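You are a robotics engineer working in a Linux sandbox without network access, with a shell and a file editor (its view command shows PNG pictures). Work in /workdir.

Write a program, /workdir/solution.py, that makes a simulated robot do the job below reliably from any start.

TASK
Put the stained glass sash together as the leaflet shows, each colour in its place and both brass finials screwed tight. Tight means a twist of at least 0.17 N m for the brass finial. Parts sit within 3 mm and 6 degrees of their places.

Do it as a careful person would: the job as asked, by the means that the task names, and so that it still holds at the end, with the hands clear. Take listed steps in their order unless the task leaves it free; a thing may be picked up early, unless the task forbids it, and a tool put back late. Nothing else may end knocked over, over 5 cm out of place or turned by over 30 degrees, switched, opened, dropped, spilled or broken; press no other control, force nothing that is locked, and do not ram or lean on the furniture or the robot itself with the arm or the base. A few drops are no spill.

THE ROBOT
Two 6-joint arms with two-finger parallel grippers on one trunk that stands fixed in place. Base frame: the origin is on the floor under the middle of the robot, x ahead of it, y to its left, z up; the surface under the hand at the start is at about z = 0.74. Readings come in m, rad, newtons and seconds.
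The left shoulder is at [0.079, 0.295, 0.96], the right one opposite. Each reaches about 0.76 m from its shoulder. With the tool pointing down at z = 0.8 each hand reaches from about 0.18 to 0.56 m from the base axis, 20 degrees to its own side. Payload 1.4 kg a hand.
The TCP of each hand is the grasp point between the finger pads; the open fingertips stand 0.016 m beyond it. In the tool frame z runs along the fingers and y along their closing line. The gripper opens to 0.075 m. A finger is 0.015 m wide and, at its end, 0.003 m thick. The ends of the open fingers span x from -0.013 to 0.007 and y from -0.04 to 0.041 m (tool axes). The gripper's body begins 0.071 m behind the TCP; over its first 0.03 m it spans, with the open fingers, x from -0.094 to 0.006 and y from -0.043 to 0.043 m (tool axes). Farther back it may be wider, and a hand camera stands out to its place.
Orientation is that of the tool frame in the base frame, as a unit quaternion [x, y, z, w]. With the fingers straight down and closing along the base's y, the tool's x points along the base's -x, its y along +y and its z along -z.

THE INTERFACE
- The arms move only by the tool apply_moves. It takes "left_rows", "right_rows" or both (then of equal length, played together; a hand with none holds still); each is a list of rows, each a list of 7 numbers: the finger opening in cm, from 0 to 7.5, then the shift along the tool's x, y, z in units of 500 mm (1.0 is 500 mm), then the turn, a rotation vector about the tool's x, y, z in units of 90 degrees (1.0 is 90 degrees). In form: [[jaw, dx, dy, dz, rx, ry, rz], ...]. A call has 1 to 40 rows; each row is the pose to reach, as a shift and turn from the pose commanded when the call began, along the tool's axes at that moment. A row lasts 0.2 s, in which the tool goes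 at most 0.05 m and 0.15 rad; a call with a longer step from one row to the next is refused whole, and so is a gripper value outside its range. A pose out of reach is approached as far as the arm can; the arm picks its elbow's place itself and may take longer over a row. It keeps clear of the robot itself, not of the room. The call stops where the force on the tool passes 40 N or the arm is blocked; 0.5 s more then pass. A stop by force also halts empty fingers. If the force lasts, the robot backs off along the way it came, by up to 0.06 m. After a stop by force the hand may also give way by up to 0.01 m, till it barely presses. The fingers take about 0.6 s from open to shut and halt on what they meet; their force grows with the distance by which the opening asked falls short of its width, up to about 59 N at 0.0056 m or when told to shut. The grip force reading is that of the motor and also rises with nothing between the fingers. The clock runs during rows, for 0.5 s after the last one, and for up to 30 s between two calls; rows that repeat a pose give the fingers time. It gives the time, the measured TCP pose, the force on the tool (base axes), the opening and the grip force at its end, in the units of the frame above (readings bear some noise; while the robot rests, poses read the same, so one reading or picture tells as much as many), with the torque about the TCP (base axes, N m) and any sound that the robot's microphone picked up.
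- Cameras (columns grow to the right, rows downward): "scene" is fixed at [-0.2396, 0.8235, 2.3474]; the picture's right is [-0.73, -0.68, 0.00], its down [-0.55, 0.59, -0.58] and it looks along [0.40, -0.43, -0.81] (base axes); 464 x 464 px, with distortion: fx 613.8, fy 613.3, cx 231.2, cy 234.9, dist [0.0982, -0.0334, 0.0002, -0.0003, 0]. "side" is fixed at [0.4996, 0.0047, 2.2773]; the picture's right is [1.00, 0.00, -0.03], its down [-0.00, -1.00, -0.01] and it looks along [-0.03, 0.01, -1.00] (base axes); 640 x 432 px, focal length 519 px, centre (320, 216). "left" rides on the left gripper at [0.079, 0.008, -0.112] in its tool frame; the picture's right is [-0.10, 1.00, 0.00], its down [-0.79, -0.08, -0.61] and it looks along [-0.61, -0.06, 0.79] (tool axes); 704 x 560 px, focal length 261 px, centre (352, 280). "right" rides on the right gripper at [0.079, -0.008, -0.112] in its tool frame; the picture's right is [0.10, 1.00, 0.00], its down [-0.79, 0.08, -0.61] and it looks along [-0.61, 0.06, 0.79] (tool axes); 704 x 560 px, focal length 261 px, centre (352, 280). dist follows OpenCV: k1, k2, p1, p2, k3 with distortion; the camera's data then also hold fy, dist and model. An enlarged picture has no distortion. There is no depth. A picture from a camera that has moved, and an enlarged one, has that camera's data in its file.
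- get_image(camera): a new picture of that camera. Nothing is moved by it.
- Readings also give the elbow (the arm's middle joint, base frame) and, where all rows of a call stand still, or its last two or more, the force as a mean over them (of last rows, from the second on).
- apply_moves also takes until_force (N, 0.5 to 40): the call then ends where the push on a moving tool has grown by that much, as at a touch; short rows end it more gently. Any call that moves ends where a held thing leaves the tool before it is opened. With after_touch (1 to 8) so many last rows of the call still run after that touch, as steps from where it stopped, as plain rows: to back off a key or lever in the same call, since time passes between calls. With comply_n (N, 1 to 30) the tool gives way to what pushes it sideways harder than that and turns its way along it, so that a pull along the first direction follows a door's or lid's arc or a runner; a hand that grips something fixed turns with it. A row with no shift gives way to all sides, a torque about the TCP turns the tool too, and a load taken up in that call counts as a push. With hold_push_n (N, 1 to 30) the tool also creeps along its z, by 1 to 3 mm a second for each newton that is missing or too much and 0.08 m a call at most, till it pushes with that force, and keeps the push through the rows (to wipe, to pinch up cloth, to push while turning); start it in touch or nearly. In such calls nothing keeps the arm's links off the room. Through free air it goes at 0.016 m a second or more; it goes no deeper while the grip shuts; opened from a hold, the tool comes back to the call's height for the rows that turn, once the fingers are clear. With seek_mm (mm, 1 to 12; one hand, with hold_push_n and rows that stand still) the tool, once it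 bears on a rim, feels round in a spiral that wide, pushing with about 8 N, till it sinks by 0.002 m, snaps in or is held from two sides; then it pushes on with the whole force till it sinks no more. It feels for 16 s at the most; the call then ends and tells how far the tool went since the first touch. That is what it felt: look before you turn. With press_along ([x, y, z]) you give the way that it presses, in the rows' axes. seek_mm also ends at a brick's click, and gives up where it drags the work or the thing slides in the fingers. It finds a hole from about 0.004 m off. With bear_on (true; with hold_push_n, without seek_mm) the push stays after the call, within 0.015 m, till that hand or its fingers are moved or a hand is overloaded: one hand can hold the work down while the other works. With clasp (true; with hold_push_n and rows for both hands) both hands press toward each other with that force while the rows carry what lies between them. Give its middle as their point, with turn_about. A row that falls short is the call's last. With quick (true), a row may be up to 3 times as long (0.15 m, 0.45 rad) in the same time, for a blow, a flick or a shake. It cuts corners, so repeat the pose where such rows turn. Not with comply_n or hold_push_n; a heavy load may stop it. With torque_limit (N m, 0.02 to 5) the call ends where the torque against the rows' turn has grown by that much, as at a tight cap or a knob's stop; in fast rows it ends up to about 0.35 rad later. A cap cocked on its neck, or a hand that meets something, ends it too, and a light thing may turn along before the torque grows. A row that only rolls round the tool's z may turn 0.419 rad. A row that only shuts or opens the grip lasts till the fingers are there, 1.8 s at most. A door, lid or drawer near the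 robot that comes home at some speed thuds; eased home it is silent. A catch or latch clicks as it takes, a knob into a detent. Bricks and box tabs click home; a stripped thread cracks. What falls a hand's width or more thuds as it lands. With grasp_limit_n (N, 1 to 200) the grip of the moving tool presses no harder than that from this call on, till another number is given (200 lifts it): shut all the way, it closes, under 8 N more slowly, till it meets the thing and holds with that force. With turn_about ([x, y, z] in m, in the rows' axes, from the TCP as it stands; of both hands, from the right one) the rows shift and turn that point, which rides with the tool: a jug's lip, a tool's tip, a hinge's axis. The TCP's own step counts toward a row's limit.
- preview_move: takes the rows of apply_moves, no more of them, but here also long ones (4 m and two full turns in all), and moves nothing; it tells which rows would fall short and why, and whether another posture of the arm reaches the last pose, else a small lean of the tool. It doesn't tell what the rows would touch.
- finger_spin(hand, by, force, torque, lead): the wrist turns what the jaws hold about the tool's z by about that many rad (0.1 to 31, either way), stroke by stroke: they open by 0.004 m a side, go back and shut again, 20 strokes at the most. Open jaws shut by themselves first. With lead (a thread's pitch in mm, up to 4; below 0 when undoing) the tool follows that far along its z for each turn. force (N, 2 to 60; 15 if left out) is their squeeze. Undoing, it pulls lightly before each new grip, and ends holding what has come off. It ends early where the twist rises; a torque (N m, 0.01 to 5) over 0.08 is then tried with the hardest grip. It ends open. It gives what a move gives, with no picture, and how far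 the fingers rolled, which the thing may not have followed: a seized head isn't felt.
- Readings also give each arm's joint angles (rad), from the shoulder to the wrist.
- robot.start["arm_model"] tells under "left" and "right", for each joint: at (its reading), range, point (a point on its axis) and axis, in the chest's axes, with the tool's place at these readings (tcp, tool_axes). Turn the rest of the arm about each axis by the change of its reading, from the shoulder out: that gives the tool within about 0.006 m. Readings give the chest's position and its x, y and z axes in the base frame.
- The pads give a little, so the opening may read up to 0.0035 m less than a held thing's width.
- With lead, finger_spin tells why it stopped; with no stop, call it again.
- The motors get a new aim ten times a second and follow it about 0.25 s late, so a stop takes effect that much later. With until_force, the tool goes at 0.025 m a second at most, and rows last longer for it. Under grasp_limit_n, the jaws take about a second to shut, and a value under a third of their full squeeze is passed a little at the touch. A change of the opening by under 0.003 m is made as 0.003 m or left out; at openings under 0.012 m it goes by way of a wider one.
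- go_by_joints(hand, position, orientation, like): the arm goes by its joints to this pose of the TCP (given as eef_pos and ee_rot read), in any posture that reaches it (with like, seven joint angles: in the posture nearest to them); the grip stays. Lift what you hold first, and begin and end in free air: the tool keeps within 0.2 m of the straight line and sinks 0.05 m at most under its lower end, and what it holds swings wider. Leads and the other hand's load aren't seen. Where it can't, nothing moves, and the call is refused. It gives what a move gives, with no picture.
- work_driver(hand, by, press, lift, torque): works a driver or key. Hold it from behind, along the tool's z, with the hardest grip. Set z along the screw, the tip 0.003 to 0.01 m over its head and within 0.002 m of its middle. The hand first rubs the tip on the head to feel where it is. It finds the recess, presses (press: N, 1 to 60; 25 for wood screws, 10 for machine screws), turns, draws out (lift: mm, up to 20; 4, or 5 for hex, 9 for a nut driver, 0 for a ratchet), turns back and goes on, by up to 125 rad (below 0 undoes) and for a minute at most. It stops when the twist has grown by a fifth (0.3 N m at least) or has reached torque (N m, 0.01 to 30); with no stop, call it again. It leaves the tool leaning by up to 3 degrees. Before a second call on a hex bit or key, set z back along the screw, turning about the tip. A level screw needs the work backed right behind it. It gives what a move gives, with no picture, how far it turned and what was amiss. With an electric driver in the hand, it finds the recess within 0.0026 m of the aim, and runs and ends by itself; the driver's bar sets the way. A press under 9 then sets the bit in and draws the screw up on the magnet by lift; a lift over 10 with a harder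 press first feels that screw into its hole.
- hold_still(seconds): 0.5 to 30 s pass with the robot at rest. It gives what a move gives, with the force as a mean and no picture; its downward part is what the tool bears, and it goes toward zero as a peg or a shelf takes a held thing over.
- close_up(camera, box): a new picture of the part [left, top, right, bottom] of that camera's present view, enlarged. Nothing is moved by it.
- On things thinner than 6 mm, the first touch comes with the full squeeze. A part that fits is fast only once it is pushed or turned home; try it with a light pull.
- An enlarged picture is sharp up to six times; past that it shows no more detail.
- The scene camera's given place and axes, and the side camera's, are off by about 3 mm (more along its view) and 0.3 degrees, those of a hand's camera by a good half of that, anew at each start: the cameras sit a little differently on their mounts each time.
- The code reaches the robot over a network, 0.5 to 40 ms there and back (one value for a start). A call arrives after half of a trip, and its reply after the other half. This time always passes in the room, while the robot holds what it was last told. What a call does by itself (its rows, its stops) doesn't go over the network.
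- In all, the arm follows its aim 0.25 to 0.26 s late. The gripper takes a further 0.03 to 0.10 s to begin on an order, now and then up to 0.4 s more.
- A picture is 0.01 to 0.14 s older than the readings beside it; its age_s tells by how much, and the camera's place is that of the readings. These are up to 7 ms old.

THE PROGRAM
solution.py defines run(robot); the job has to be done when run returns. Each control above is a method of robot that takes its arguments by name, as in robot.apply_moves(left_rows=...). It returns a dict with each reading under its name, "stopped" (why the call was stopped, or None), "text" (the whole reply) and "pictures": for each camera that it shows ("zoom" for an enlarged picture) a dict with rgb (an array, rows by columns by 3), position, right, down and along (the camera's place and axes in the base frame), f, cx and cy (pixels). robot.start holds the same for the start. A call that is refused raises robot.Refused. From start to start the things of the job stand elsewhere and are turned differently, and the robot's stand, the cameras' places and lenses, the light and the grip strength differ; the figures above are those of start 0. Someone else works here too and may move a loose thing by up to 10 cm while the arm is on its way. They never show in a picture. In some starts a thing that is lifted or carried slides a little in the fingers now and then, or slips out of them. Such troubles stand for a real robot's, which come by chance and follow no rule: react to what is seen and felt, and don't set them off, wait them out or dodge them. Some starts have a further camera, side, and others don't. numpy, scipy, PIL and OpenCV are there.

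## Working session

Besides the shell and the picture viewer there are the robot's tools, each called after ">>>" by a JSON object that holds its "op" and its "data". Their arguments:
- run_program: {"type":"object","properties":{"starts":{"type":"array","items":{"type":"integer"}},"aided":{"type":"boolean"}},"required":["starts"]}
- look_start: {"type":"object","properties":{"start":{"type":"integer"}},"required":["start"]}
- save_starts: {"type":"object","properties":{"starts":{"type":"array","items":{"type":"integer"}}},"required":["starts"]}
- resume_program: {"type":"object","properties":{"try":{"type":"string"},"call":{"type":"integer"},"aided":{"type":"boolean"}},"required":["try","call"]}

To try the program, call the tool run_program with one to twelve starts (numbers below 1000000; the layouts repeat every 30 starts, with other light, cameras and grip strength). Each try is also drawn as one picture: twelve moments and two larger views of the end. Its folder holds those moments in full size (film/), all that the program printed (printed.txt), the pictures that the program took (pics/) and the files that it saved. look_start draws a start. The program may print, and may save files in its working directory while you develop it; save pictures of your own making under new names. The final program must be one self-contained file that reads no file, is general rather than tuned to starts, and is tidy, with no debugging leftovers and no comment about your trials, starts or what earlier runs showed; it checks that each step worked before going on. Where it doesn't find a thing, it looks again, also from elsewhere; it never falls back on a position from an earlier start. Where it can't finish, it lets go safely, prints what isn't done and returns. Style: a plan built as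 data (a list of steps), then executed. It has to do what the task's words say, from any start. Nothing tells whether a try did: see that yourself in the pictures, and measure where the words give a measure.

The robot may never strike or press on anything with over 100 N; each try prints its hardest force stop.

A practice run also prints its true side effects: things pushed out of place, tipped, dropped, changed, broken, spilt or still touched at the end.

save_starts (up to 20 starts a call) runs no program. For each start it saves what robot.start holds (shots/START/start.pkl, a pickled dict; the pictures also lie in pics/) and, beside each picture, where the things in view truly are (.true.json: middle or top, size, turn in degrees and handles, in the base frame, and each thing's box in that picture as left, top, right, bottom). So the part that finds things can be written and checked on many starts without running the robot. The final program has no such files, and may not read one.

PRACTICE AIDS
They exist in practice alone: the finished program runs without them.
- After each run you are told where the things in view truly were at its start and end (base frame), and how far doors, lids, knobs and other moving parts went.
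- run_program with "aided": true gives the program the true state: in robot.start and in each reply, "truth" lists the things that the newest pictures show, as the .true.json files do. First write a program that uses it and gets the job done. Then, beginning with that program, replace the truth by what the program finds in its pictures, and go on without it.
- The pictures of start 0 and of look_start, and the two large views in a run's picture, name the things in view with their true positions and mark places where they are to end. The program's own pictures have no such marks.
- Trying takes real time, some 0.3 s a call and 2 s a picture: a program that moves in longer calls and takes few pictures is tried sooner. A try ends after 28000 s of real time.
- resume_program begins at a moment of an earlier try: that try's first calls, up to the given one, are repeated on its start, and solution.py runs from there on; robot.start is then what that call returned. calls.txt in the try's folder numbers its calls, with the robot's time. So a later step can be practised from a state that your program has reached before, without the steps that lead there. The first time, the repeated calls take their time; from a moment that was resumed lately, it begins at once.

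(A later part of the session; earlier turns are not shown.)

```bash
cd /workdir && cat src/a_*.py src/b_*.py src/c_*.py
```

```text
"""Assembles the stained glass sash.

The program keeps a model of the table top, with the pose of every part, of both hands and of the cameras in one
Kalman filter. Pictures correct the model by fitting the parts' edges; all moves are planned in the model.
"""
import contextlib
import itertools
from collections import namedtuple

import cv2
import numpy as np
from scipy.linalg import block_diag
from scipy.sparse.csgraph import dijkstra
from scipy.spatial import ConvexHull
from scipy.spatial.distance import cdist
from scipy.spatial.transform import Rotation

# ---------------------------------------------------------------------------------------------------------------------
# Geometry. Lengths are in metres, angles in radians; a pose is a 4 x 4 matrix, a twist a shift and a rotation vector.

MM, DEG = 0.001, np.pi / 180
X, Y, Z = np.eye(3)
TABLE_Z = 0.74


class Trouble(Exception):
    """A step did not work out."""


def unit(v):
    return v / np.maximum(np.linalg.norm(v, axis=-1, keepdims=True), 1e-12)


def skew(v):
    return np.array([[0, -v[2], v[1]], [v[2], 0, -v[0]], [-v[1], v[0], 0]])


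def shift(v):
    """The pose (or poses) that only shifts by v."""
    v = np.asarray(v, float)
    T = np.zeros(v.shape[:-1] + (4, 4)) + np.eye(4)
    T[..., :3, 3] = v
    return T


def turn(axis, angle):
    """The pose (or poses) that only turns about a unit axis."""
    angle = np.asarray(angle, float)[..., None, None]
    K = np.zeros((4, 4))
    K[:3, :3] = skew(axis)
    return np.eye(4) + np.sin(angle) * K + (1 - np.cos(angle)) * (K @ K)


def pose(position, rotation):
    T = shift(position)
    T[:3, :3] = rotation.as_matrix()
    return T


def inverse(T):
    out = np.zeros_like(T)
    out[..., :3, :3] = np.swapaxes(T[..., :3, :3], -1, -2)
    out[..., :3, 3] = -np.einsum("...ji,...j->...i", T[..., :3, :3], T[..., :3, 3])
    out[..., 3, 3] = 1
    return out


def apply(T, points):
    """Points (n x 3) carried by a pose, or by each of many poses."""
    return np.asarray(points, float) @ np.swapaxes(T[..., :3, :3], -1, -2) + T[..., None, :3, 3]


def as_pose(twist):
    return pose(twist[:3], Rotation.from_rotvec(twist[3:]))


def as_twist(T):
    return np.r_[T[:3, 3], Rotation.from_matrix(T[:3, :3]).as_rotvec()]


def adjoint(T):
    """Carries a twist from the axes of T to the outer axes."""
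    R = T[:3, :3]
    return np.block([[R, skew(T[:3, 3]) @ R], [np.zeros((3, 3)), R]])


def between(A, B, count):
    """Poses on the straight way from A (left out) to B."""
    step = as_twist(inverse(A) @ B)
    return np.array([A @ as_pose(step * (k + 1) / count) for k in range(count)])


def grid(*axes):
    return np.array(list(itertools.product(*axes)), float)


# ---------------------------------------------------------------------------------------------------------------------
# Kinematics of the arms, for one set of joint angles or for many at once.

SIDE = {"left": 1.0, "right": -1.0}
JOINT_LOW = np.array([-2.583, -1.536, 0.035, -1.536, 0.035, -2.059])
JOINT_HIGH = np.array([3.019, 2.059, 3.054, 1.536, 3.107, 2.059])
JOINT_ZERO = np.array([0, 0, 0, 0, np.pi / 2, 0])
LINKS = np.array([[0.02, 0, 0], [0, 0, 0.264], [-0.06, 0, 0.245], [0, 0, 0.074], [0, 0, 0], [0.044, 0, 0.1663]])
ARM_MASSES = [(1, LINKS[1] / 2, 1.2), (2, LINKS[2] / 2, 1.0), (3, LINKS[3] / 2, 0.85), (5, [0, 0, 0.066], 0.6)]


def arm_base(hand):
    return np.array([0.06, 0.3 * SIDE[hand], 0.96])


def joint_axes(hand):
    return np.array([-SIDE[hand] * Z, Y, Y, Y, -SIDE[hand] * X, -SIDE[hand] * Z])


def chain(hand, q):
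    """The poses of the six links, each at its joint, and last that of the tool."""
    T, poses = shift(arm_base(hand)), []
    for j, axis in enumerate(joint_axes(hand)):
        poses.append(T @ turn(axis, q[..., j] - JOINT_ZERO[j]))
        T = poses[-1] @ shift(LINKS[j])
    return np.stack(poses + [T], axis=-3)


def joint_twists(hand, links):
    """The twist that a turn of each joint gives the tool (6 x 6, in base axes about the base's origin)."""
    axes = np.einsum("jab,jb->ja", links[:6, :3, :3], joint_axes(hand))
    return np.vstack([np.cross(links[:6, :3, 3], axes).T, axes.T])


def joints_for(hand, T):
    """The joint angles, elbow up, that put the tool at T; NaN where T is too far away."""
    side, R = SIDE[hand], T[..., :3, :3]
    wrist = T[..., :3, 3] - R @ LINKS[5] - arm_base(hand)
    heading = np.arctan2(wrist[..., 1], wrist[..., 0])
    R = turn(Z, -heading)[..., :3, :3] @ R
    pitch = np.arctan2(R[..., 0, 2], R[..., 2, 2]) % (2 * np.pi)
    lean = np.arcsin(np.clip(R[..., 1, 2], -1, 1))
    roll = np.arctan2(R[..., 1, 0], R[..., 1, 1])
    out = np.hypot(wrist[..., 0], wrist[..., 1]) - LINKS[0, 0] - LINKS[3, 2] * np.sin(pitch)
    up = wrist[..., 2] - LINKS[3, 2] * np.cos(pitch)
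    upper, fore = np.linalg.norm(LINKS[1:3], axis=1)
    cos = (out ** 2 + up ** 2 - upper ** 2 - fore ** 2) / (2 * upper * fore)
    bend = np.arccos(np.where(np.abs(cos) <= 1, cos, np.nan))
    shoulder = np.arctan2(out, up) - np.arctan2(fore * np.sin(bend), upper + fore * cos)
    elbow = bend + np.arctan2(-LINKS[2, 0], LINKS[2, 2])
    return np.stack([-side * heading, shoulder, elbow, pitch - shoulder - elbow, np.pi / 2 + side * lean, -side * roll], -1)


def gravity_load(hand, links, masses):
    """The torque at each joint from masses, each given as link, centre and kg."""
    axes = np.einsum("...jab,jb->...ja", links[..., :6, :3, :3], joint_axes(hand))
    load = np.zeros(axes.shape[:-1])
    for k, centre, mass in masses:
        lever = apply(links[..., k, :, :], [centre]) - links[..., :6, :3, 3]
        load += (np.arange(6) <= k) * np.sum(axes * np.cross(lever, -9.81 * mass * Z), axis=-1)
    return load


# ---------------------------------------------------------------------------------------------------------------------
# The shapes of the parts. Their sizes are given in mm; each stands on its own origin, with its length along x.

TABLE, WOOD, BRASS, RED, GREEN, BLUE, YELLOW, PAPER, STEEL, HOLE, UNKNOWN = range(11)
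COLOURS = np.array([[85, 115, 138], [155, 100, 58], [170, 130, 40], [170, 30, 30], [20, 125, 60], [30, 60, 160],
                    [205, 145, 15], [205, 195, 182], [140, 140, 140], [35, 22, 12], [0, 0, 0]], float)
GLASS = {"red": RED, "green": GREEN, "blue": BLUE, "yellow": YELLOW}
RAIL_TOP, STILE_TOP, STUD_TOP, STUD_X, MORTISE_X, BAY_X, RACK_PITCH = 26, 163, 195, 136, 43.7, 87.4, 60


class Solids:
    """A union of convex solids, each given by its corners."""

    def __init__(self, clouds):
        self.hulls = [ConvexHull(cloud) for cloud in clouds]
        planes = [np.unique(np.round(hull.equations, 7) + 0.0, axis=0) for hull in self.hulls]
        self.planes, self.firsts = np.vstack(planes), np.cumsum([0] + [len(p) for p in planes[:-1]])

    def distance(self, points):
        """How far each point lies outside, at least; below zero it lies inside."""
        heights = points @ self.planes[:, :3].T + self.planes[:, 3]
        return np.maximum.reduceat(heights, self.firsts, axis=1).min(axis=1)

    def hits(self, origin, rays):
        """Where each ray first enters, as a multiple of the ray; infinite where it misses."""
        slope = rays @ self.planes[:, :3].T
        t = -(self.planes[:, :3] @ origin + self.planes[:, 3]) / np.where(np.abs(slope) < 1e-12, 1e-12, slope)
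        enter = np.maximum.reduceat(np.where(slope <= -1e-12, t, -np.inf), self.firsts, axis=1)
        leave = np.minimum.reduceat(np.where(slope > -1e-12, t, np.inf), self.firsts, axis=1)
        return np.where((enter < leave) & (leave > 0), enter, np.inf).min(axis=1)

    def edges(self):
        """Each edge as its two ends, the normals of its two faces and the number of its solid."""
        for k, hull in enumerate(self.hulls):
            for face, (corners, beside) in enumerate(zip(hull.simplices, hull.neighbors)):
                for opposite, other in enumerate(beside):
                    n1, n2 = hull.equations[[face, other], :3]
                    if other > face and n1 @ n2 < 0.99999:
                        yield (*hull.points[np.delete(corners, opposite)], n1, n2, k)


def along(a, b, spacing):
    count = max(1, int(np.linalg.norm(b - a) / spacing))
    return a + (np.arange(count)[:, None] + 0.5) / count * (b - a)


class Shape(Solids):
    """A part: its solids, a rough hull to keep clear of, and points along the edges that can show in a picture."""

    def __init__(self, material, solids, steel=(), holes=(), doubt=0.08, spacing=1.5):
        clouds = [np.asarray(cloud) * MM for cloud in (*solids, *steel)]
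        super().__init__(clouds)
        self.material, self.doubt, self.spacing = material, doubt * MM, spacing * MM
        self.rough = Solids([cloud if len(cloud) <= 8 else bounding_box(cloud) for cloud in clouds])
        self.box = bounding_box(np.vstack(clouds))
        self.centre, self.radius = self.box.mean(axis=0), np.linalg.norm(np.ptp(self.box, axis=0)) / 2
        inner = np.random.default_rng(0).uniform(self.box[0], self.box[-1], (4000, 3))
        self.inner = inner[self.distance(inner) < 0][:int(30 + 400 * self.radius)]
        self.skin = np.vstack([[a, *along(a, b, 8 * MM), b] for a, b, *_ in self.rough.edges()])
        self.skin = self.skin[np.unique(np.round(self.skin / (3 * MM)), axis=0, return_index=True)[1]]
        edges = [(a, b, n1, n2, material if k < len(solids) else STEEL) for a, b, n1, n2, k in self.edges()]
        for rim in holes:
            edges += [(a, b, Z, np.cross(Z, unit(b - a)), HOLE) for a, b in zip(rim * MM, np.roll(rim, -1, axis=0) * MM)]
        rows = np.array([[*point, *unit(b - a), *n1, *n2, kind, number] for number, (a, b, n1, n2, kind) in enumerate(edges)
                         for point in along(a, b, self.spacing)])
        rows = rows[(rows[:, 12] == HOLE) | self.is_crease(rows[:, :3], rows[:, 3:6], rows[:, 6:9])]
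        self.points, self.tangents, self.normals1, self.normals2 = (rows[:, i:i + 3] for i in (0, 3, 6, 9))
        self.materials, self.edge_numbers = rows[:, 12:].astype(int).T
        self.rounded = np.sum(self.normals1 * self.normals2, axis=1) > 0.85

    def is_crease(self, points, tangents, normals):
        """Tells the true edges from those that lie inside the part, or flat in one of its faces."""
        across = np.cross(tangents, normals)
        inside = sum(self.distance(points + 0.2 * MM * (np.cos(a) * normals + np.sin(a) * across)) < 0
                     for a in (np.arange(32) + 0.5) * np.pi / 16)
        return (inside != 16) & (inside < 29)


def bounding_box(points):
    return grid(*zip(points.min(axis=0), points.max(axis=0)))


def span(width, middle=0.0):
    return middle - width / 2, middle + width / 2


def lathe(profile, x=0.0, sides=16):
    return np.array([[x + r * np.cos(a), r * np.sin(a), z] for r, z in profile for a in np.arange(sides) * 2 * np.pi / sides])


def prism(xs, section):
    return np.array([[x, y, z] for x in xs for y, z in section])


def slab(length, width, height, radius):
    """A board with rounded edges."""
    ball = lathe([(radius * np.cos(a), radius * np.sin(a)) for a in np.arange(-90, 91, 30) * DEG], sides=8)
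    return np.vstack([ball + c for c in grid(span(length - 2 * radius), span(width - 2 * radius), (radius, height - radius))])


def cheeks(xs, foot, top):
    """The two walls of a groove for the glass, with its wider mouth at the top."""
    return [prism(xs, [(s * 2.5, foot), (s * 12, foot), (s * 12, top), (s * 4.5, top), (s * 2.5, top - 3.3)]) for s in (-1, 1)]


def make_shapes():
    frame = [slab(326, 70, 8, 3.5), grid(span(306), span(40), (8, RAIL_TOP))]
    upright = [grid(span(10), span(16), (0, 17)), grid(span(10), span(24), (17, 154)),
               lathe([(4.3, 154), (4.3, 159), (1.6, 164)])]
    cross_bar = [grid(span(65.7), span(6.7), (3.3, 10.7)), grid(span(76), span(4), span(7.2, 7))]
    rack = [slab(90, 170, 6, 2.9)]
    for s in (-1, 1):
        frame += [grid((s * 126.1, s * 148), span(24), (RAIL_TOP, STILE_TOP)), *cheeks((s * 121.1, s * 126.1), RAIL_TOP, STILE_TOP)]
        upright += cheeks((s * 5, s * 10), 17, 154)
        cross_bar.append(prism(span(65.7), [(s * y, z) for y, z in ((10, 0), (10, 14), (4.7, 14), (3.35, 10.7), (3.35, 3.3), (4.7, 0))]))
        rack += [grid(span(89.6), span(7.1, k * RACK_PITCH + s * 6.35), (6, 19.5)) for k in (-1, 0, 1)]
    studs = [lathe([(3, STILE_TOP), (3, STUD_TOP - 1), (2, STUD_TOP)], s * STUD_X, 12) for s in (-1, 1)]
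    mortises = [grid(span(10.4, s * MORTISE_X), span(16.5), [RAIL_TOP])[[0, 2, 3, 1]] for s in (-1, 1)]
    bores = [lathe([(r, 20)], s * x) for s in (-1, 1) for r, x in ((3.5, STUD_X), (4.5, MORTISE_X))]
    finial = [lathe([(12.5, 0), (12.5, 14.4)], sides=24), lathe([(12.4, 14.4), (9.7, 20.8), (3.75, 25.6)], sides=24),
              lathe([(3.75, 25.6), (1, 32)], sides=12)]
    leaflet = [prism(span(420), [(0, 0), (3, 0), (148, 274), (151, 274)]), grid(span(420), (0, 200), (0, 2))]
    return {"frame": Shape(WOOD, frame, studs, mortises), "upright": Shape(WOOD, upright), "cross bar": Shape(WOOD, cross_bar),
            "head rail": Shape(WOOD, [grid(span(306), span(30), (0, 20))], holes=bores),
            "finial": Shape(BRASS, finial, doubt=0.2), "rack": Shape(WOOD, rack, spacing=3),
            "block": Shape(WOOD, [grid(span(60), span(130), (0, 23))], doubt=0.3, spacing=3),
            "leaflet": Shape(PAPER, leaflet, spacing=20),
            **{name + " pane": Shape(glass, [grid(span(76), span(4), (0, 64))]) for name, glass in GLASS.items()}}


SHAPES = make_shapes()

# The robot as balls (x, y, z, radius). A finger is a wedge: straight on the camera's side, slanted on the other.
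FINGER_Z = [-58, -51, -46, -37, -21, 0, 16]
FINGER_BACK, FINGER_THICKNESS, FINGER_FRONT = [-97, -97, -80, -60, -40, -19, -5], [38, 36, 32, 26, 18, 10, 3], 8


def finger_balls():
    balls = []
    for z in (14.5, 11, 7, 2, -4, -12, -21, -31, -42):
        radius, back = np.interp(z, FINGER_Z, FINGER_THICKNESS) / 2, np.interp(z, FINGER_Z, FINGER_BACK)
        xs = np.linspace(back + 1.3 * radius, FINGER_FRONT - radius, int((FINGER_FRONT - back) / radius / 1.3))
        balls += [[x, radius, z, radius] for x in xs]
    for z in np.arange(10, -52, -5):
        balls += [[np.interp(z, FINGER_Z, FINGER_BACK) + 2, 1.5, z, 1.5], [FINGER_FRONT - 1.5, 1.5, z, 1.5]]
    return np.array(balls + [[x, y, -58, 9] for x in np.linspace(-92, 0, 7) for y in (9, 29)]) * MM


FINGER_BALLS = finger_balls()
HAND_BALLS = np.vstack([grid(np.linspace(-88, -3, 5), (-31, -10, 10, 31), [-75], [16]), grid([-44], [0], (-110, -140), [36]),
                        [[-80, 0, -100, 20]]]) * MM
CAMERA_BALLS = np.vstack([grid(np.arange(-5, 70, 14), [0], [-122], [9]), [[88, 0, -122, 25]]]) * MM
ARM_BALLS = [(1, LINKS[1], 5, 0.05), (2, LINKS[2], 7, 0.042), (3, LINKS[3], 2, 0.04)]
SHUT_HAND = np.vstack([FINGER_BALLS, FINGER_BALLS * [1, -1, 1, 1], HAND_BALLS, CAMERA_BALLS])
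SPREAD = np.outer(np.sign(SHUT_HAND[:, 1]) * (np.arange(len(SHUT_HAND)) < 2 * len(FINGER_BALLS)), [0, 0.5, 0, 0])


def hand_balls(opening):
    """The balls of a hand in the tool's axes, for one opening or for many."""
    return SHUT_HAND + np.multiply.outer(opening, SPREAD)


def arm_balls(links):
    """The centres and radii of the balls that make up an arm without its hand."""
    centres = [apply(links[..., k, :, :], np.linspace(link / count, link, count)) for k, link, count, _ in ARM_BALLS]
    return np.concatenate(centres, axis=-2), np.concatenate([[radius] * count for _, _, count, radius in ARM_BALLS])


# ---------------------------------------------------------------------------------------------------------------------
# The model: bodies whose poses hang on each other, and the filter that holds the corrections to these poses.

class Filter:
    def __init__(self):
        self.mean, self.covariance = np.zeros(0), np.zeros((0, 0))

    def extend(self, sigma):
        """Adds unknowns with these standard deviations and gives their places."""
        size, more = len(self.mean), len(sigma)
        self.mean, self.covariance = np.pad(self.mean, (0, more)), np.pad(self.covariance, (0, more))
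        self.fade(slice(size, size + more), 0, np.diag(np.square(sigma)))
        return slice(size, size + more)

    def fade(self, places, keep, noise):
        """Keeps that share of some unknowns, and adds noise to them."""
        self.mean[places] *= keep
        self.covariance[places] *= keep
        self.covariance[:, places] *= keep
        self.covariance[places, places] += noise


def doubt(shifts, turns):
    """The standard deviations of a twist, from mm and degrees."""
    return np.r_[np.broadcast_to(shifts, 3) * MM, np.broadcast_to(turns, 3) * DEG]


class Body:
    """A part or a camera. Its pose is held relative to what carries it: the table (None), another body or a hand."""

    def __init__(self, filter_, kind, carrier, local, sigma):
        self.filter, self.kind, self.carrier, self.local, self.places = filter_, kind, carrier, local, filter_.extend(sigma)

    def __str__(self):
        return self.kind

    @property
    def shape(self):
        return SHAPES[self.kind]

    def relative(self):
        return self.local @ as_pose(self.filter.mean[self.places])

    def pose(self):
        return self.carrier.pose() @ self.relative() if self.carrier else self.relative()

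    def centre(self):
        return apply(self.pose(), [self.shape.centre])[0]

    def jacobian(self):
        """The twist of the body for a change of each unknown."""
        J = self.carrier.jacobian() if self.carrier else np.zeros((6, len(self.filter.mean)))
        J[:, self.places] += adjoint(self.carrier.pose() @ self.local if self.carrier else self.local)
        return J

    def put(self, carrier, local, sigma):
        """Starts afresh from a new pose."""
        self.carrier, self.local = carrier, local
        self.filter.fade(self.places, 0, np.diag(np.square(sigma)))

    def loosen(self, sigma, pivot=None):
        """Allows that the body has moved, by a twist about its centre or about a pose given in its axes."""
        spread = adjoint(as_pose(self.filter.mean[self.places]) @ (shift(self.shape.centre) if pivot is None else pivot)) * sigma
        self.filter.fade(self.places, 1, spread @ spread.T)

    def rides_on(self, other):
        return self is other or isinstance(self.carrier, Body) and self.carrier.rides_on(other)


def table_doubt(T, slide, yaw):
    """The doubt, in its own axes, of a body that rests on the table."""
    vertical = np.abs(T[2, :3]) > 0.7
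    return doubt(np.where(vertical, 0.02, slide), np.where(vertical, yaw, 0.01))


# ---------------------------------------------------------------------------------------------------------------------
# Seeing: the edges of the bodies are looked for near where the model has them, from coarse to fine.

SEEN_WELL, SEEN_AT_ALL, FINEST = 0.24, 0.15, 0.8


class View:
    def __init__(self, picture, camera):
        self.camera, self.f, self.rgb = camera, picture["f"], np.ascontiguousarray(picture["rgb"])
        self.middle, self.size = np.array([picture["cx"], picture["cy"]]) - 0.5, np.array(self.rgb.shape[1::-1])

    def project(self, points):
        """Pixels and depths of points of the room."""
        local = apply(inverse(self.camera.pose()), points)
        return local[..., :2] / np.maximum(local[..., 2:], 1e-3) * self.f + self.middle, local[..., 2]

    def shows(self, pixels, depths):
        return (depths > 0.03) & np.all((pixels > 4) & (pixels < self.size - 5), axis=-1)

    def rays(self, pixels):
        return np.column_stack([(pixels - self.middle) / self.f, np.ones(len(pixels))]) @ self.camera.pose()[:3, :3].T


class Camera(Body):
    def __init__(self, filter_, name, arm, picture, sigma):
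        T = pose(picture["position"], Rotation.from_matrix(np.column_stack([picture[k] for k in ("right", "down", "along")])))
        super().__init__(filter_, name, arm, inverse(chain(name, arm.q)[6]) @ T if arm else T, sigma)
        self.whole, self.table_colour = View(picture, self), None


def ball_hits(origin, rays, balls):
    """Where each ray first meets one of the balls, as a multiple of the ray."""
    centres, length = balls[:, :3] - origin, np.linalg.norm(rays, axis=1, keepdims=True)
    ahead = rays @ centres.T / length
    inside = balls[:, 3] ** 2 - np.sum(centres ** 2, axis=1) + ahead ** 2
    return np.where((inside > 0) & (ahead > 0), ahead - np.sqrt(np.abs(inside)), np.inf).min(axis=1) / length[:, 0]


class Outline:
    """The edges of one body that one view should show, and the changes of colour found across them."""

    def __init__(self, view, body, scene, plain):
        self.view, self.body = view, body
        shape, T, C = body.shape, body.pose(), view.camera.pose()
        points = apply(T, shape.points)
        pixels, depths = view.project(points)
        sight = shape.points - apply(inverse(T), [C[:3, 3]])
        front1, front2 = (np.sum(normals * sight, axis=1) < 0 for normals in (shape.normals1, shape.normals2))
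        chosen = np.flatnonzero(view.shows(pixels, depths) & np.where(shape.rounded, front1 != front2, front1 | front2))
        if len(chosen):
            pitch = shape.spacing * view.f / np.median(depths[chosen])
            chosen = chosen[::max(1, int(4 / pitch), len(chosen) // 900)]
        rays = points[chosen] - C[:3, 3]
        chosen = chosen[scene.cast(view.camera, rays)[0] > 1 - 0.7 * MM / np.linalg.norm(rays, axis=1)]
        tangents = view.project(points[chosen] + 0.1 * MM * shape.tangents[chosen] @ T[:3, :3].T)[0] - pixels[chosen]
        usable = np.linalg.norm(tangents, axis=1) * depths[chosen] / view.f > 0.03 * MM
        normals = unit(tangents) @ [[0, 1], [-1, 0]]
        before, after = (scene.cast(view.camera, view.rays(pixels[chosen] + s * normals))[1] for s in (-2, 2))
        change = COLOURS[after] - COLOURS[before]
        change -= change.mean(axis=1, keepdims=True)
        signed = (np.linalg.norm(change, axis=1) > 35) & (before != UNKNOWN) & (after != UNKNOWN) & (shape.materials[chosen] < STEEL)
        hole = shape.materials[chosen] == HOLE
        inward = view.project(points[chosen] + 0.1 * MM * shape.normals2[chosen] @ T[:3, :3].T)[0] - pixels[chosen]
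        change[hole] = np.sign(np.sum(inward * normals, axis=1))[hole, None] * (COLOURS[HOLE] - COLOURS[WOOD])
        signed |= hole
        usable &= signed | plain
        chosen, self.normals, self.change, self.signed = (a[usable] for a in (chosen, normals, unit(change), signed))
        self.pixels, self.scale = pixels[chosen], view.f / depths[chosen]
        self.edges = np.unique(shape.edge_numbers[chosen], return_inverse=True)[1]
        slope = -np.sum(self.normals * (self.pixels - view.middle), axis=1) / view.f
        push = np.column_stack([self.normals, slope]) * self.scale[:, None] @ C[:3, :3].T @ T[:3, :3]
        self.rows = np.hstack([push, np.cross(shape.points[chosen], push)])
        self.jacobian = adjoint(inverse(T)) @ (body.jacobian() - view.camera.jacobian())

    def spread(self):
        """By how many pixels the edges may lie off."""
        covariance = self.jacobian @ self.body.filter.covariance @ self.jacobian.T
        return np.sqrt(np.percentile(np.sum(self.rows @ covariance * self.rows, axis=1), 80))

    def probe(self, sigma):
        """Finds the three strongest changes of colour across each edge point."""
        steps = np.arange(-int(2 * sigma) - 4, int(2 * sigma) + 5)
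        profile = 0.0
        for aside in (-2, 0, 2):
            at = (self.pixels + aside * self.normals @ [[0, 1], [-1, 0]])[:, None] + steps[:, None] * self.normals[:, None]
            profile += cv2.remap(self.view.rgb, at.astype(np.float32), None, cv2.INTER_LINEAR, None, cv2.BORDER_REPLICATE) / 3
        slope = profile[:, 2:] - profile[:, :-2]
        score = np.where(self.signed[:, None], np.einsum("nsc,nc->ns", slope, self.change), np.linalg.norm(slope, axis=2) / 2)
        a, b, c = score[:, :-2], score[:, 1:-1], score[:, 2:]
        offsets = steps[2:-2] + np.clip((a - c) / np.minimum(a - 2 * b + c, -1e-6) / 2, -0.5, 0.5)
        strengths = np.where((b > a) & (b >= c) & (b > 3), b * b / (b * b + 144), 0)
        best = np.argsort(-strengths, axis=1)[:, :3]
        self.offsets, self.strengths = np.take_along_axis(offsets, best, 1), np.take_along_axis(strengths, best, 1)
        self.sigma = sigma

    def evidence(self, twist):
        """What the edges near a twist of the body say of it, as information matrix and vector; each edge may be biased."""
        likely = self.strengths * np.exp(-((self.offsets - (self.rows @ twist)[:, None]) / self.sigma) ** 2 / 2)
        total = likely.sum(axis=1)
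        offsets, self.weights = np.sum(likely * self.offsets, axis=1) / (total + 1e-9), total / (total + 0.3)
        weights = self.weights / self.sigma ** 2 / 2
        table = np.column_stack([self.rows, offsets])
        sums = np.stack([np.bincount(self.edges, weights * column) for column in table.T], axis=1)
        bias = (self.body.shape.doubt * self.scale.mean()) ** 2 + (0.3 * self.sigma) ** 2
        joint = table.T * weights @ table - sums.T / (np.bincount(self.edges, weights) + 1 / bias) @ sums
        return joint[:6, :6], joint[:6, 6]

    def coverage(self):
        """How well the edges that were found, and all of them, fix each direction; those between colours count the most."""
        ways = unit(self.rows[:, :3])
        weighted = ways.T * np.where(self.signed, 1, 0.2)
        return np.array([weighted * self.weights @ ways, weighted @ ways])


def support(coverage):
    """The share of the edges that were found, in the direction for which it is least."""
    found, expected = coverage
    floor = (0.01 * np.trace(expected) + 2) * np.eye(3)
    return np.linalg.eigvals(np.linalg.solve(expected + floor, found + floor * np.trace(found) / np.trace(expected))).real.min()


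def certainty(supports, body):
    """From 1 on, a body counts as seen. Brass mirrors the wood and the fingers near it, and so shows fewer edges there."""
    return supports.get(body, 0) / (SEEN_AT_ALL if body.kind == "finial" and body.carrier else SEEN_WELL)


def fit(scene, views, bodies, within=np.inf):
    """Corrects the model by the edges of these bodies in these views; tells for each body in sight how well it fits."""
    state, prior = scene.filter, scene.filter.mean.copy()
    sigmas = {}
    for view, body in itertools.product(views, [body for body in bodies if body.kind != "leaflet"]):
        outline = Outline(view, body, scene, True)
        if len(outline.rows) >= 12:
            sigmas[view, body] = np.clip(min(1.3 * outline.spread(), within * outline.scale.mean()), 2 * FINEST, 30)
    supports = {}
    while sigmas:
        outlines = [Outline(view, body, scene, sigma < 4) for (view, body), sigma in sigmas.items()]
        outlines = [outline for outline in outlines if len(outline.rows) >= 8]
        for outline in outlines:
            outline.probe(sigmas[outline.view, outline.body])
        last = max(sigmas.values()) <= FINEST
        twists = [np.zeros(6)] * len(outlines)
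        start = state.mean.copy()
        for round_ in range(6):
            found = [outline.evidence(twist) for outline, twist in zip(outlines, twists)]
            if last and round_ == 4:
                supports = {body: support(sum(outline.coverage() for outline in outlines if outline.body is body))
                            for body in {outline.body for outline in outlines}}
                found = [pair for pair, outline in zip(found, outlines) if supports[outline.body] > SEEN_AT_ALL]
                outlines = [outline for outline in outlines if supports[outline.body] > SEEN_AT_ALL]
            if not outlines:
                state.mean, gain = prior.copy(), None
                break
            H = np.vstack([outline.jacobian for outline in outlines])
            A, b = block_diag(*[matrix for matrix, _ in found]), np.concatenate([vector for _, vector in found])
            HP = H @ state.covariance
            gain = np.linalg.solve(np.eye(len(b)) + HP @ H.T @ A, HP).T
            state.mean = prior + gain @ (b - A @ H @ (prior - start))
            twists = (H @ (state.mean - start)).reshape(-1, 6)
        if last:
            if gain is not None:
                covariance = state.covariance - gain @ A @ HP
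                state.covariance = (covariance + covariance.T) / 2
            break
        sigmas = {pair: max(FINEST, 0.5 * sigma) for pair, sigma in sigmas.items()}
    return supports
```

```bash
cd /workdir && cat src/d_*.py src/e_*.py
```

```text
# ---------------------------------------------------------------------------------------------------------------------
# An arm. Its true pose differs from the readings by joint offsets, sag and play, all of which the filter learns, and its
# joints trail their aim by their friction, which each move allows for.

FRICTION = np.array([3.5, 11, 8, 6.5, 7.5, 7]) / 1000
SMALLEST_STEP = np.array([0.4, 4, 3, 3, 4, 4]) / 1000
PLAY = np.array([2.4, 0, 0, 0, 1.3, 1]) / 1000
SAG = np.array([0, 1.5, 2, 10, 10, 10]) / 1000
ARM_DOUBT = np.r_[[0.03] * 6, SAG * 0.6, PLAY * 0.5, [8 * MM, 3 * MM, 3 * MM], doubt(3, 0.5)]
DRIFT_DOUBT = doubt(1.2, 0.3)
JOINT_MARGIN = np.array([0.05, 0.05, 0.32, 0.03, 0.3, 0.05])
STIFFNESS = np.array([80, 80, 80, 40, 12, 12])
OPEN = 0.075


class Stopped(Trouble):
    """A move ended before its time."""


def strides(hand, path):
    """The length of each step of a path of joint angles, with a turn of 3 rad counting as a metre."""
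    tools = chain(hand, path)[:, 6]
    steps = inverse(tools[:-1]) @ tools[1:]
    turns = np.maximum(Rotation.from_matrix(steps[:, :3, :3]).magnitude(), np.abs(np.diff(path, axis=0)).max(axis=1))
    return np.maximum(np.linalg.norm(steps[:, :3, 3], axis=1), turns / 3) + 1e-9


class Arm:
    def __init__(self, robot, filter_, hand):
        self.robot, self.filter, self.hand, self.other, self.remembered, self.burden = robot, filter_, hand, None, {}, []
        self.places, self.drift = filter_.extend(ARM_DOUBT), filter_.extend(DRIFT_DOUBT)
        self.q, self.slack = np.delete(robot.start[hand + "_joint angles"], 2), np.zeros(6)
        self.read(robot.start)
        self.aim, self.jaw, self.lags, self.astray = self.q, OPEN, np.array([-FRICTION, FRICTION]), True
        self.camera = Camera(filter_, hand, self, robot.start["pictures"][hand], doubt(1.3, 0.2))

    def __str__(self):
        return self.hand + " hand"

    def read(self, reply):
        """Takes the joint angles from a reply, refined by the tool's position, which is given more finely."""
        q = np.delete(reply[self.hand + "_joint angles"], 2)
        links = chain(self.hand, q)
        J = (adjoint(shift(-links[6, :3, 3])) @ joint_twists(self.hand, links))[:3]
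        q += J.T @ np.linalg.solve(J @ J.T + 0.02 * np.eye(3), reply[self.hand + "_eef_pos"] - links[6, :3, 3])
        keep = np.exp(-np.linalg.norm(q - self.q) / 0.4)
        self.filter.fade(self.drift, keep, (1 - keep ** 2) * np.diag(DRIFT_DOUBT ** 2))
        self.slack = np.clip(self.slack + (q - self.q) / np.maximum(PLAY, 1e-6), -1, 1)
        self.q, self.width, self.reply = q, reply[self.hand + "_grip_width"], reply

    def call(self, control, **arguments):
        """Calls a control of the robot and reads both arms, as the idle one creeps, too."""
        try:
            reply = getattr(self.robot, control)(**arguments)
        except self.robot.Refused as refusal:
            raise Trouble(f"a move of the {self} was refused: {refusal}") from refusal
        self.read(reply)
        self.other.read(reply)
        return reply

    def errors(self, q):
        """What has to be added to read joint angles, and the errors of the base's and of the tool's pose."""
        offset, sag, play, base, tool = np.split(self.filter.mean[self.places], [6, 12, 18, 21])
        joints = offset + (SAG + sag) * gravity_load(self.hand, chain(self.hand, q), ARM_MASSES + self.burden) - (PLAY + play) * self.slack
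        return joints, shift(base), as_pose(tool + self.filter.mean[self.drift])

    def links(self, q):
        joints, base, tool = self.errors(q)
        links = base @ chain(self.hand, q + joints)
        links[..., 6, :, :] = links[..., 6, :, :] @ tool
        return links

    def present(self):
        """The true poses of the links as the arm stands."""
        key = self.q.tobytes() + self.filter.mean[self.places.start:self.drift.stop].tobytes()
        if key not in self.remembered:
            self.remembered = {key: self.links(self.q)}
        return self.remembered[key]

    def pose(self):
        return self.present()[6]

    def jacobian(self):
        """It is taken at the read angles, so that a second look from the same place seems to tell nothing new."""
        links = chain(self.hand, self.q)
        tool, joints = adjoint(links[6]), joint_twists(self.hand, links)
        J = np.zeros((6, len(self.filter.mean)))
        load = gravity_load(self.hand, links, ARM_MASSES + self.burden)
        J[:, self.places] = np.hstack([joints, joints * load, -joints * self.slack, np.eye(6, 3), tool])
        J[:, self.drift] = tool
        return J

    def solve(self, T, margin=1.0):
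        """The read joint angles at which the tool truly is at T; NaN where the arm can't get there."""
        _, base, tool = self.errors(self.q)
        q = joints_for(self.hand, inverse(base) @ T @ inverse(tool))
        reached = ~np.isnan(q).any(axis=-1)
        q[reached] -= self.errors(q[reached])[0]
        inside = np.all((q > JOINT_LOW + margin * JOINT_MARGIN) & (q < JOINT_HIGH - margin * JOINT_MARGIN), axis=-1)
        return np.where(inside[..., None], q, np.nan)

    def balls(self, q=None):
        """The balls that make up the arm as it stands, or in another posture."""
        hand, links = hand_balls(self.width), self.present() if q is None else self.links(q)
        return np.vstack([np.column_stack([apply(links[6], hand[:, :3]), hand[:, 3]]), np.column_stack(arm_balls(links))])

    def send(self, aims, **options):
        """Moves the aim through these joint angles, a row for each."""
        starts = np.vstack([self.aim, aims[:-1]])
        counts = np.ceil(strides(self.hand, np.vstack([self.aim, aims])) / (0.14 if options.get("quick") else 0.047)).astype(int)
        aims = np.vstack([np.linspace(start, aim, count + 1)[1:] for start, aim, count in zip(starts, aims, counts)])
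        for part in np.array_split(aims, (len(aims) + 39) // 40):
            steps = inverse(chain(self.hand, self.aim)[6]) @ chain(self.hand, part)[:, 6]
            rows = [[100 * self.jaw, *(as_twist(step) / np.repeat([0.5, np.pi / 2], 3)).tolist()] for step in steps]
            self.call("apply_moves", **{self.hand + "_rows": rows}, **options)
            self.aim = part[-1]
            if self.reply["stopped"] or "out of reach" in self.reply["text"]:
                self.aim, self.astray = self.q, True
                raise Stopped(f"the {self} was stopped: {self.reply['stopped'] or 'out of reach'}")

    def resume(self):
        """After a stop the aim isn't known exactly; a move by the joints, in free air, sets it anew."""
        T = chain(self.hand, self.q)[6]
        aim = self.q
        with contextlib.suppress(Trouble):
            self.call("go_by_joints", hand=self.hand, position=T[:3, 3].tolist(), like=np.insert(self.q, 2, 0).tolist(),
                      orientation=Rotation.from_matrix(T[:3, :3]).as_quat().tolist())
            self.aim, self.astray = aim, False

    def follow(self, path, pace, learn=True, **options):
        """Goes along a path of joint angles from where the arm is, by about pace a row at the most."""
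        path = np.vstack([self.q, path])
        effort = np.r_[0, np.cumsum(strides(self.hand, path))]
        count = int(np.ceil(effort[-1] / pace)) + 2 * (effort[-1] > 2 * pace)
        speeds = np.minimum(1, np.minimum(np.arange(count) + 1, count - np.arange(count)) / 2.5)
        stations = np.column_stack([np.interp(np.cumsum(speeds) / speeds.sum() * effort[-1], effort, joint) for joint in path.T])
        droop = gravity_load(self.hand, chain(self.hand, stations), self.burden) / STIFFNESS
        start, lag, aims = self.q, self.aim - self.q + droop[0], stations - droop
        for aim, step in zip(aims, np.diff(stations, axis=0, prepend=[start])):
            lag = np.clip(lag + 8 * step, *self.lags)
            aim += lag
        self.send(np.clip(aims, JOINT_LOW + 0.005, JOINT_HIGH - 0.005), **options)
        if learn:
            way = stations[-1] - stations[max(0, count - 4)] if count > 3 else stations[-1] - start
            asked = np.array([way < -SMALLEST_STEP, way > SMALLEST_STEP])
            self.lags += asked * 0.4 * np.clip(self.aim - self.q + droop[-1] - self.lags, -FRICTION, FRICTION)
            self.lags = self.lags.mean(axis=0) + np.outer([-1, 1], np.maximum(np.diff(self.lags, axis=0)[0] / 2, 0.5 * FRICTION))

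    def trace(self, tools, pace, learn=True, **options):
        """Goes through poses of the tool."""
        path = self.solve(tools, margin=0.2)
        if np.isnan(path[-1]).any():
            raise Trouble(f"the {self} can't reach that far")
        self.follow(path[~np.isnan(path).any(axis=1)], pace, learn, **options)

    def glide(self, T, pace=0.012, learn=True):
        """Goes in a straight line."""
        self.trace(between(self.pose(), T, 12), pace, learn)

    def steer(self, T, point=(0, 0, 0), yaw_weight=0.04, pace=0.004, learn=True):
        """Takes a short step to T. Joints that would have too little to do stay; the others keep the point over its place."""
        here, there = apply(self.pose(), [point])[0], apply(T, [point])[0]
        weights = np.array([1, 1, 0.15, 0.04, 0.04, yaw_weight])
        error = weights * np.r_[there - here, as_twist(T @ inverse(self.pose()))[3:]]
        J = weights[:, None] * (adjoint(shift(-here)) @ joint_twists(self.hand, self.present()))
        free = np.ones(6, bool)
        for _ in range(3):
            step = np.linalg.solve((J * free).T @ (J * free) + 1e-5 * np.eye(6), (J * free).T @ error)
            free &= (np.abs(step) > SMALLEST_STEP) & (self.q + step > JOINT_LOW + FRICTION) & (self.q + step < JOINT_HIGH - FRICTION)
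        if free.any():
            self.follow([self.q + free * (step + PLAY * (np.sign(step) - self.slack))], pace, learn)

    def press(self, force, point):
        """Pushes with a force at a point of the tool, for a moment, and lets the tool go where it is pushed."""
        at = apply(self.pose(), [point])[0]
        torques = (adjoint(shift(-at)) @ joint_twists(self.hand, self.present()))[:3].T @ force
        rest = self.q - gravity_load(self.hand, self.present(), self.burden) / STIFFNESS + self.lags.mean(axis=0)
        self.send(rest + np.outer([0.5, 1, 1], torques / STIFFNESS))

    def miss(self, T, point=(0, 0, 0)):
        """The way that a point of the tool still has to go."""
        return apply(T, [point])[0] - apply(self.pose(), [point])[0]

    def grip(self, opening, force=200):
        self.jaw = min(opening, OPEN)
        self.send(self.aim[None], grasp_limit_n=force)


# ---------------------------------------------------------------------------------------------------------------------
# The scene: what stands where, what a ray meets, and how far a hand stays from it all.

FAR, ARMS_APART = 0.03, 0.065
ROBOT_BODY = Solids([grid((-0.25, 0.187), (-0.415, 0.415), (0, 0.925)), grid((-0.2, 0.03), span(0.16), (0.9, 2)),
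                     *[grid(span(0.12, 0.06), span(0.12, 0.3 * side), (0.9, 1.02)) for side in SIDE.values()]])


class Scene:
    def __init__(self, robot):
        self.filter, self.bodies, self.table = Filter(), [], None
        self.arms = [Arm(robot, self.filter, hand) for hand in SIDE]
        self.arms[0].other, self.arms[1].other = self.arms[::-1]

    def add(self, kind, carrier, local, sigma):
        self.bodies.append(Body(self.filter, kind, carrier, local, sigma))
        return self.bodies[-1]

    def save(self):
        return self.filter.mean.copy(), self.filter.covariance.copy(), [(body, body.carrier, body.local) for body in self.bodies]

    def restore(self, saved):
        self.filter.mean, self.filter.covariance, self.bodies = saved[0].copy(), saved[1].copy(), [body for body, _, _ in saved[2]]
        for body, carrier, local in saved[2]:
            body.carrier, body.local = carrier, local

    def all(self, kind):
        return [body for body in self.bodies if body.kind == kind]

    def held(self, arm):
        return next((body for body in self.bodies if body.carrier is arm), None)

    def poses(self, without=()):
        """Where the bodies stand, leaving out some of them with all that they carry."""
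        return {body: body.pose() for body in self.bodies if not any(body.rides_on(other) for other in without)}

    def inside_table(self, points):
        """How far within the table's rim points lie."""
        if self.table is None:
            return np.ones(points.shape[:-1])
        return -(points[..., :2] @ self.table[:, :2].T + self.table[:, 2]).max(axis=-1)

    def cast(self, camera, rays):
        """How far each ray from a camera gets, as a multiple of the ray, and the material that it meets."""
        origin = camera.pose()[:3, 3]
        nearest = (TABLE_Z - 2 * MM - origin[2]) / np.minimum(rays[:, 2], -1e-6)
        material = np.where(self.inside_table(origin + nearest[:, None] * rays) > 0, TABLE, UNKNOWN)
        if not len(rays):
            return nearest, material
        for body, T in self.poses().items():
            ball = np.r_[apply(T, [body.shape.centre])[0], body.shape.radius]
            near = np.flatnonzero((ball_hits(origin, rays, ball[None]) < nearest) | (np.linalg.norm(ball[:3] - origin) < ball[3]))
            if len(near):
                t = body.shape.hits(apply(inverse(T), [origin])[0], rays[near] @ T[:3, :3])
                material[near[t < nearest[near]]] = body.shape.material
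                nearest[near] = np.minimum(nearest[near], t)
        for arm in self.arms:
            balls = arm.balls()
            balls[:, 3] += 1.5 * MM if arm.camera is camera else 3 * MM
            t = ball_hits(origin, rays, balls[np.linalg.norm(balls[:, :3] - origin, axis=1) > balls[:, 3] + 0.02])
            material[t < nearest] = UNKNOWN
            nearest = np.minimum(nearest, t)
        return nearest, material


def gaps(points, radii, standing):
    """For each set of balls (sets x balls x 3), the least gap to the standing bodies; FAR at the most."""
    least = np.full(len(points), FAR)
    radii = np.broadcast_to(radii, points.shape[:2])
    low = np.nonzero(points[..., 2] - radii < max([apply(T, b.shape.box)[:, 2].max() for b, T in standing.items()], default=0) + FAR)
    sets, points, radii = low[0], points[low], radii[low]
    for body, T in standing.items():
        box = apply(T, body.shape.box)
        near = np.flatnonzero(np.abs(points[:, 1] - box[:, 1].mean()) < np.ptp(box[:, 1]) / 2 + radii + FAR)
        near = near[np.all(np.abs(points[near] - box.mean(axis=0)) < np.ptp(box, axis=0) / 2 + radii[near, None] + FAR, axis=1)]
        if len(near):
            np.minimum.at(least, sets[near], body.shape.rough.distance(apply(inverse(T), points[near])) - radii[near])
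    return least


def hand_gaps(arm, q, opening, standing, table_allowance=0.0):
    """For each posture, the least gap between the arm and the bodies, the table or the robot's own body."""
    links = arm.links(q)
    centres, radii = arm_balls(links)
    points, radii = np.concatenate([apply(links[:, 6], hand_balls(opening)[..., :3]), centres], axis=1), np.r_[SHUT_HAND[:, 3], radii]
    coarse = np.flatnonzero((SHUT_HAND[:, 3] > 8 * MM) | (SHUT_HAND[:, 2] > 0.012))
    own = ROBOT_BODY.distance(points[:, coarse].reshape(-1, 3)).reshape(len(q), -1) - radii[coarse]
    table = points[..., 2] - radii - TABLE_Z + table_allowance
    return np.min([gaps(points, radii, standing), own.min(axis=1), table.min(axis=1)], axis=0)


def arm_gaps(arm, q, balls, load=np.zeros((0, 3))):
    """For each posture, the least gap between the arm with its load and the balls of the other arm."""
    links, hand = arm.links(q), np.vstack([hand_balls(OPEN), np.pad(load[::6], ((0, 0), (0, 1)), constant_values=0.02)])
    hand, balls = hand[hand[:, 3] > 6.5 * MM][::2], balls[balls[:, 3] > 6.5 * MM]
    centres, radii = arm_balls(links)
    points, radii = np.concatenate([apply(links[:, 6], hand[:, :3]), centres], axis=1), np.r_[hand[:, 3], radii]
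    nearest = (cdist(points.reshape(-1, 3), balls[:, :3]) - balls[:, 3]).min(axis=1)
    return (nearest.reshape(len(q), -1) - radii).min(axis=1)


def load_points(scene, body):
    """Points on a body and on all that it carries, in its own axes."""
    back = inverse(body.pose())
    return np.vstack([apply(back @ other.pose(), other.shape.skin) for other in scene.bodies if other.rides_on(body)])


def way_out(tools):
    """The direction in which a hand leaves a grasp: between straight up and straight back."""
    return unit(Z - tools[..., :3, 2])


def shortest_route(nodes, checked, is_open):
    """The shortest route from the first node to the second; a leg is checked only once a route takes it."""
    lengths = cdist(nodes, nodes) + 0.1
    for _ in range(80):
        for leg, free in checked.items():
            lengths[leg] = lengths[leg[::-1]] = lengths[leg] if free else 0
        before = dijkstra(lengths, indices=1, return_predecessors=True)[1]
        if before[0] < 0:
            break
        route = [0]
        while route[-1] != 1:
            route.append(before[route[-1]])
        for leg in zip(route, route[1:]):
            if leg not in checked:
                checked[leg] = is_open(*nodes[list(leg)])
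            if not checked[leg]:
                break
        else:
            return nodes[route]
    return None


def find_path(scene, arm, goal):
    """A path of joint angles to the goal that keeps a margin from everything, or as much of it as its ends do."""
    held, balls, random = scene.held(arm), arm.other.balls(), np.random.default_rng(0)
    standing = scene.poses([held] if held else [])
    load = apply(held.relative(), load_points(scene, held)) if held else np.zeros((0, 3))

    def room(q):
        least = np.minimum(hand_gaps(arm, q, arm.width, standing), arm_gaps(arm, q, balls, load) - ARMS_APART + 0.012)
        if held:
            points = apply(arm.links(q)[:, 6], load)
            own = ROBOT_BODY.distance(points.reshape(-1, 3)).reshape(len(q), -1).min(axis=1)
            least = np.min([least, gaps(points, 0, standing), own, points[..., 2].min(axis=1) - TABLE_Z], axis=0)
        return least

    def line(a, b):
        return np.linspace(a, b, int(np.abs(b - a) @ [30, 30, 25, 18, 18, 10]) + 2)[1:]

    def is_free(q):
        needed = np.min([room_there + 0.06 * np.linalg.norm(q - end, axis=1) for end, room_there in ends], axis=0)
        return room(q) > np.minimum(margin, needed)

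    def scatter(middles, spread):
        samples = middles + spread * random.normal(size=middles.shape) * [0.7, 0.7, 0.7, 0.7, 0.5, 0.7]
        return np.clip(samples, JOINT_LOW + JOINT_MARGIN, JOINT_HIGH - JOINT_MARGIN)

    def climb(q):
        for spread in np.linspace(0.04, 0.16, 9):
            near = scatter(np.tile(q, (30, 1)), spread)
            q = near[np.argmax(8 * room(near) + arm.links(near)[:, 6, 2, 3])]
            yield q

    nodes = np.array([arm.q, goal])
    ends, tools = list(zip(nodes, room(nodes) - 2 * MM)), arm.links(nodes)[:, 6]
    more = np.vstack([arm.solve(shift(length * way) @ tools) for length in (0.03, 0.06, 0.12) for way in (Z, way_out(tools))])
    for margin in (0.02, 0.012, 0.006):
        checked = {}
        for spread in (0.15, 0.3, 0.5):
            more = more[~np.isnan(more).any(axis=1)]
            nodes = np.vstack([nodes, more[is_free(more)] if len(more) else more])
            route = shortest_route(nodes, checked, lambda a, b: is_free(line(a, b)).all())
            if route is not None:
                return np.vstack([line(a, b) for a, b in zip(route, route[1:])])
            middles = arm.q + random.uniform(size=(30, 1)) * (goal - arm.q) - spread * np.array([0, 1, 0.3, 0, 0, 0])
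            more = np.vstack([*climb(arm.q), *climb(goal), scatter(middles, spread)])
        nodes = nodes[:2]
    raise Trouble(f"the {arm} finds no free way")
```

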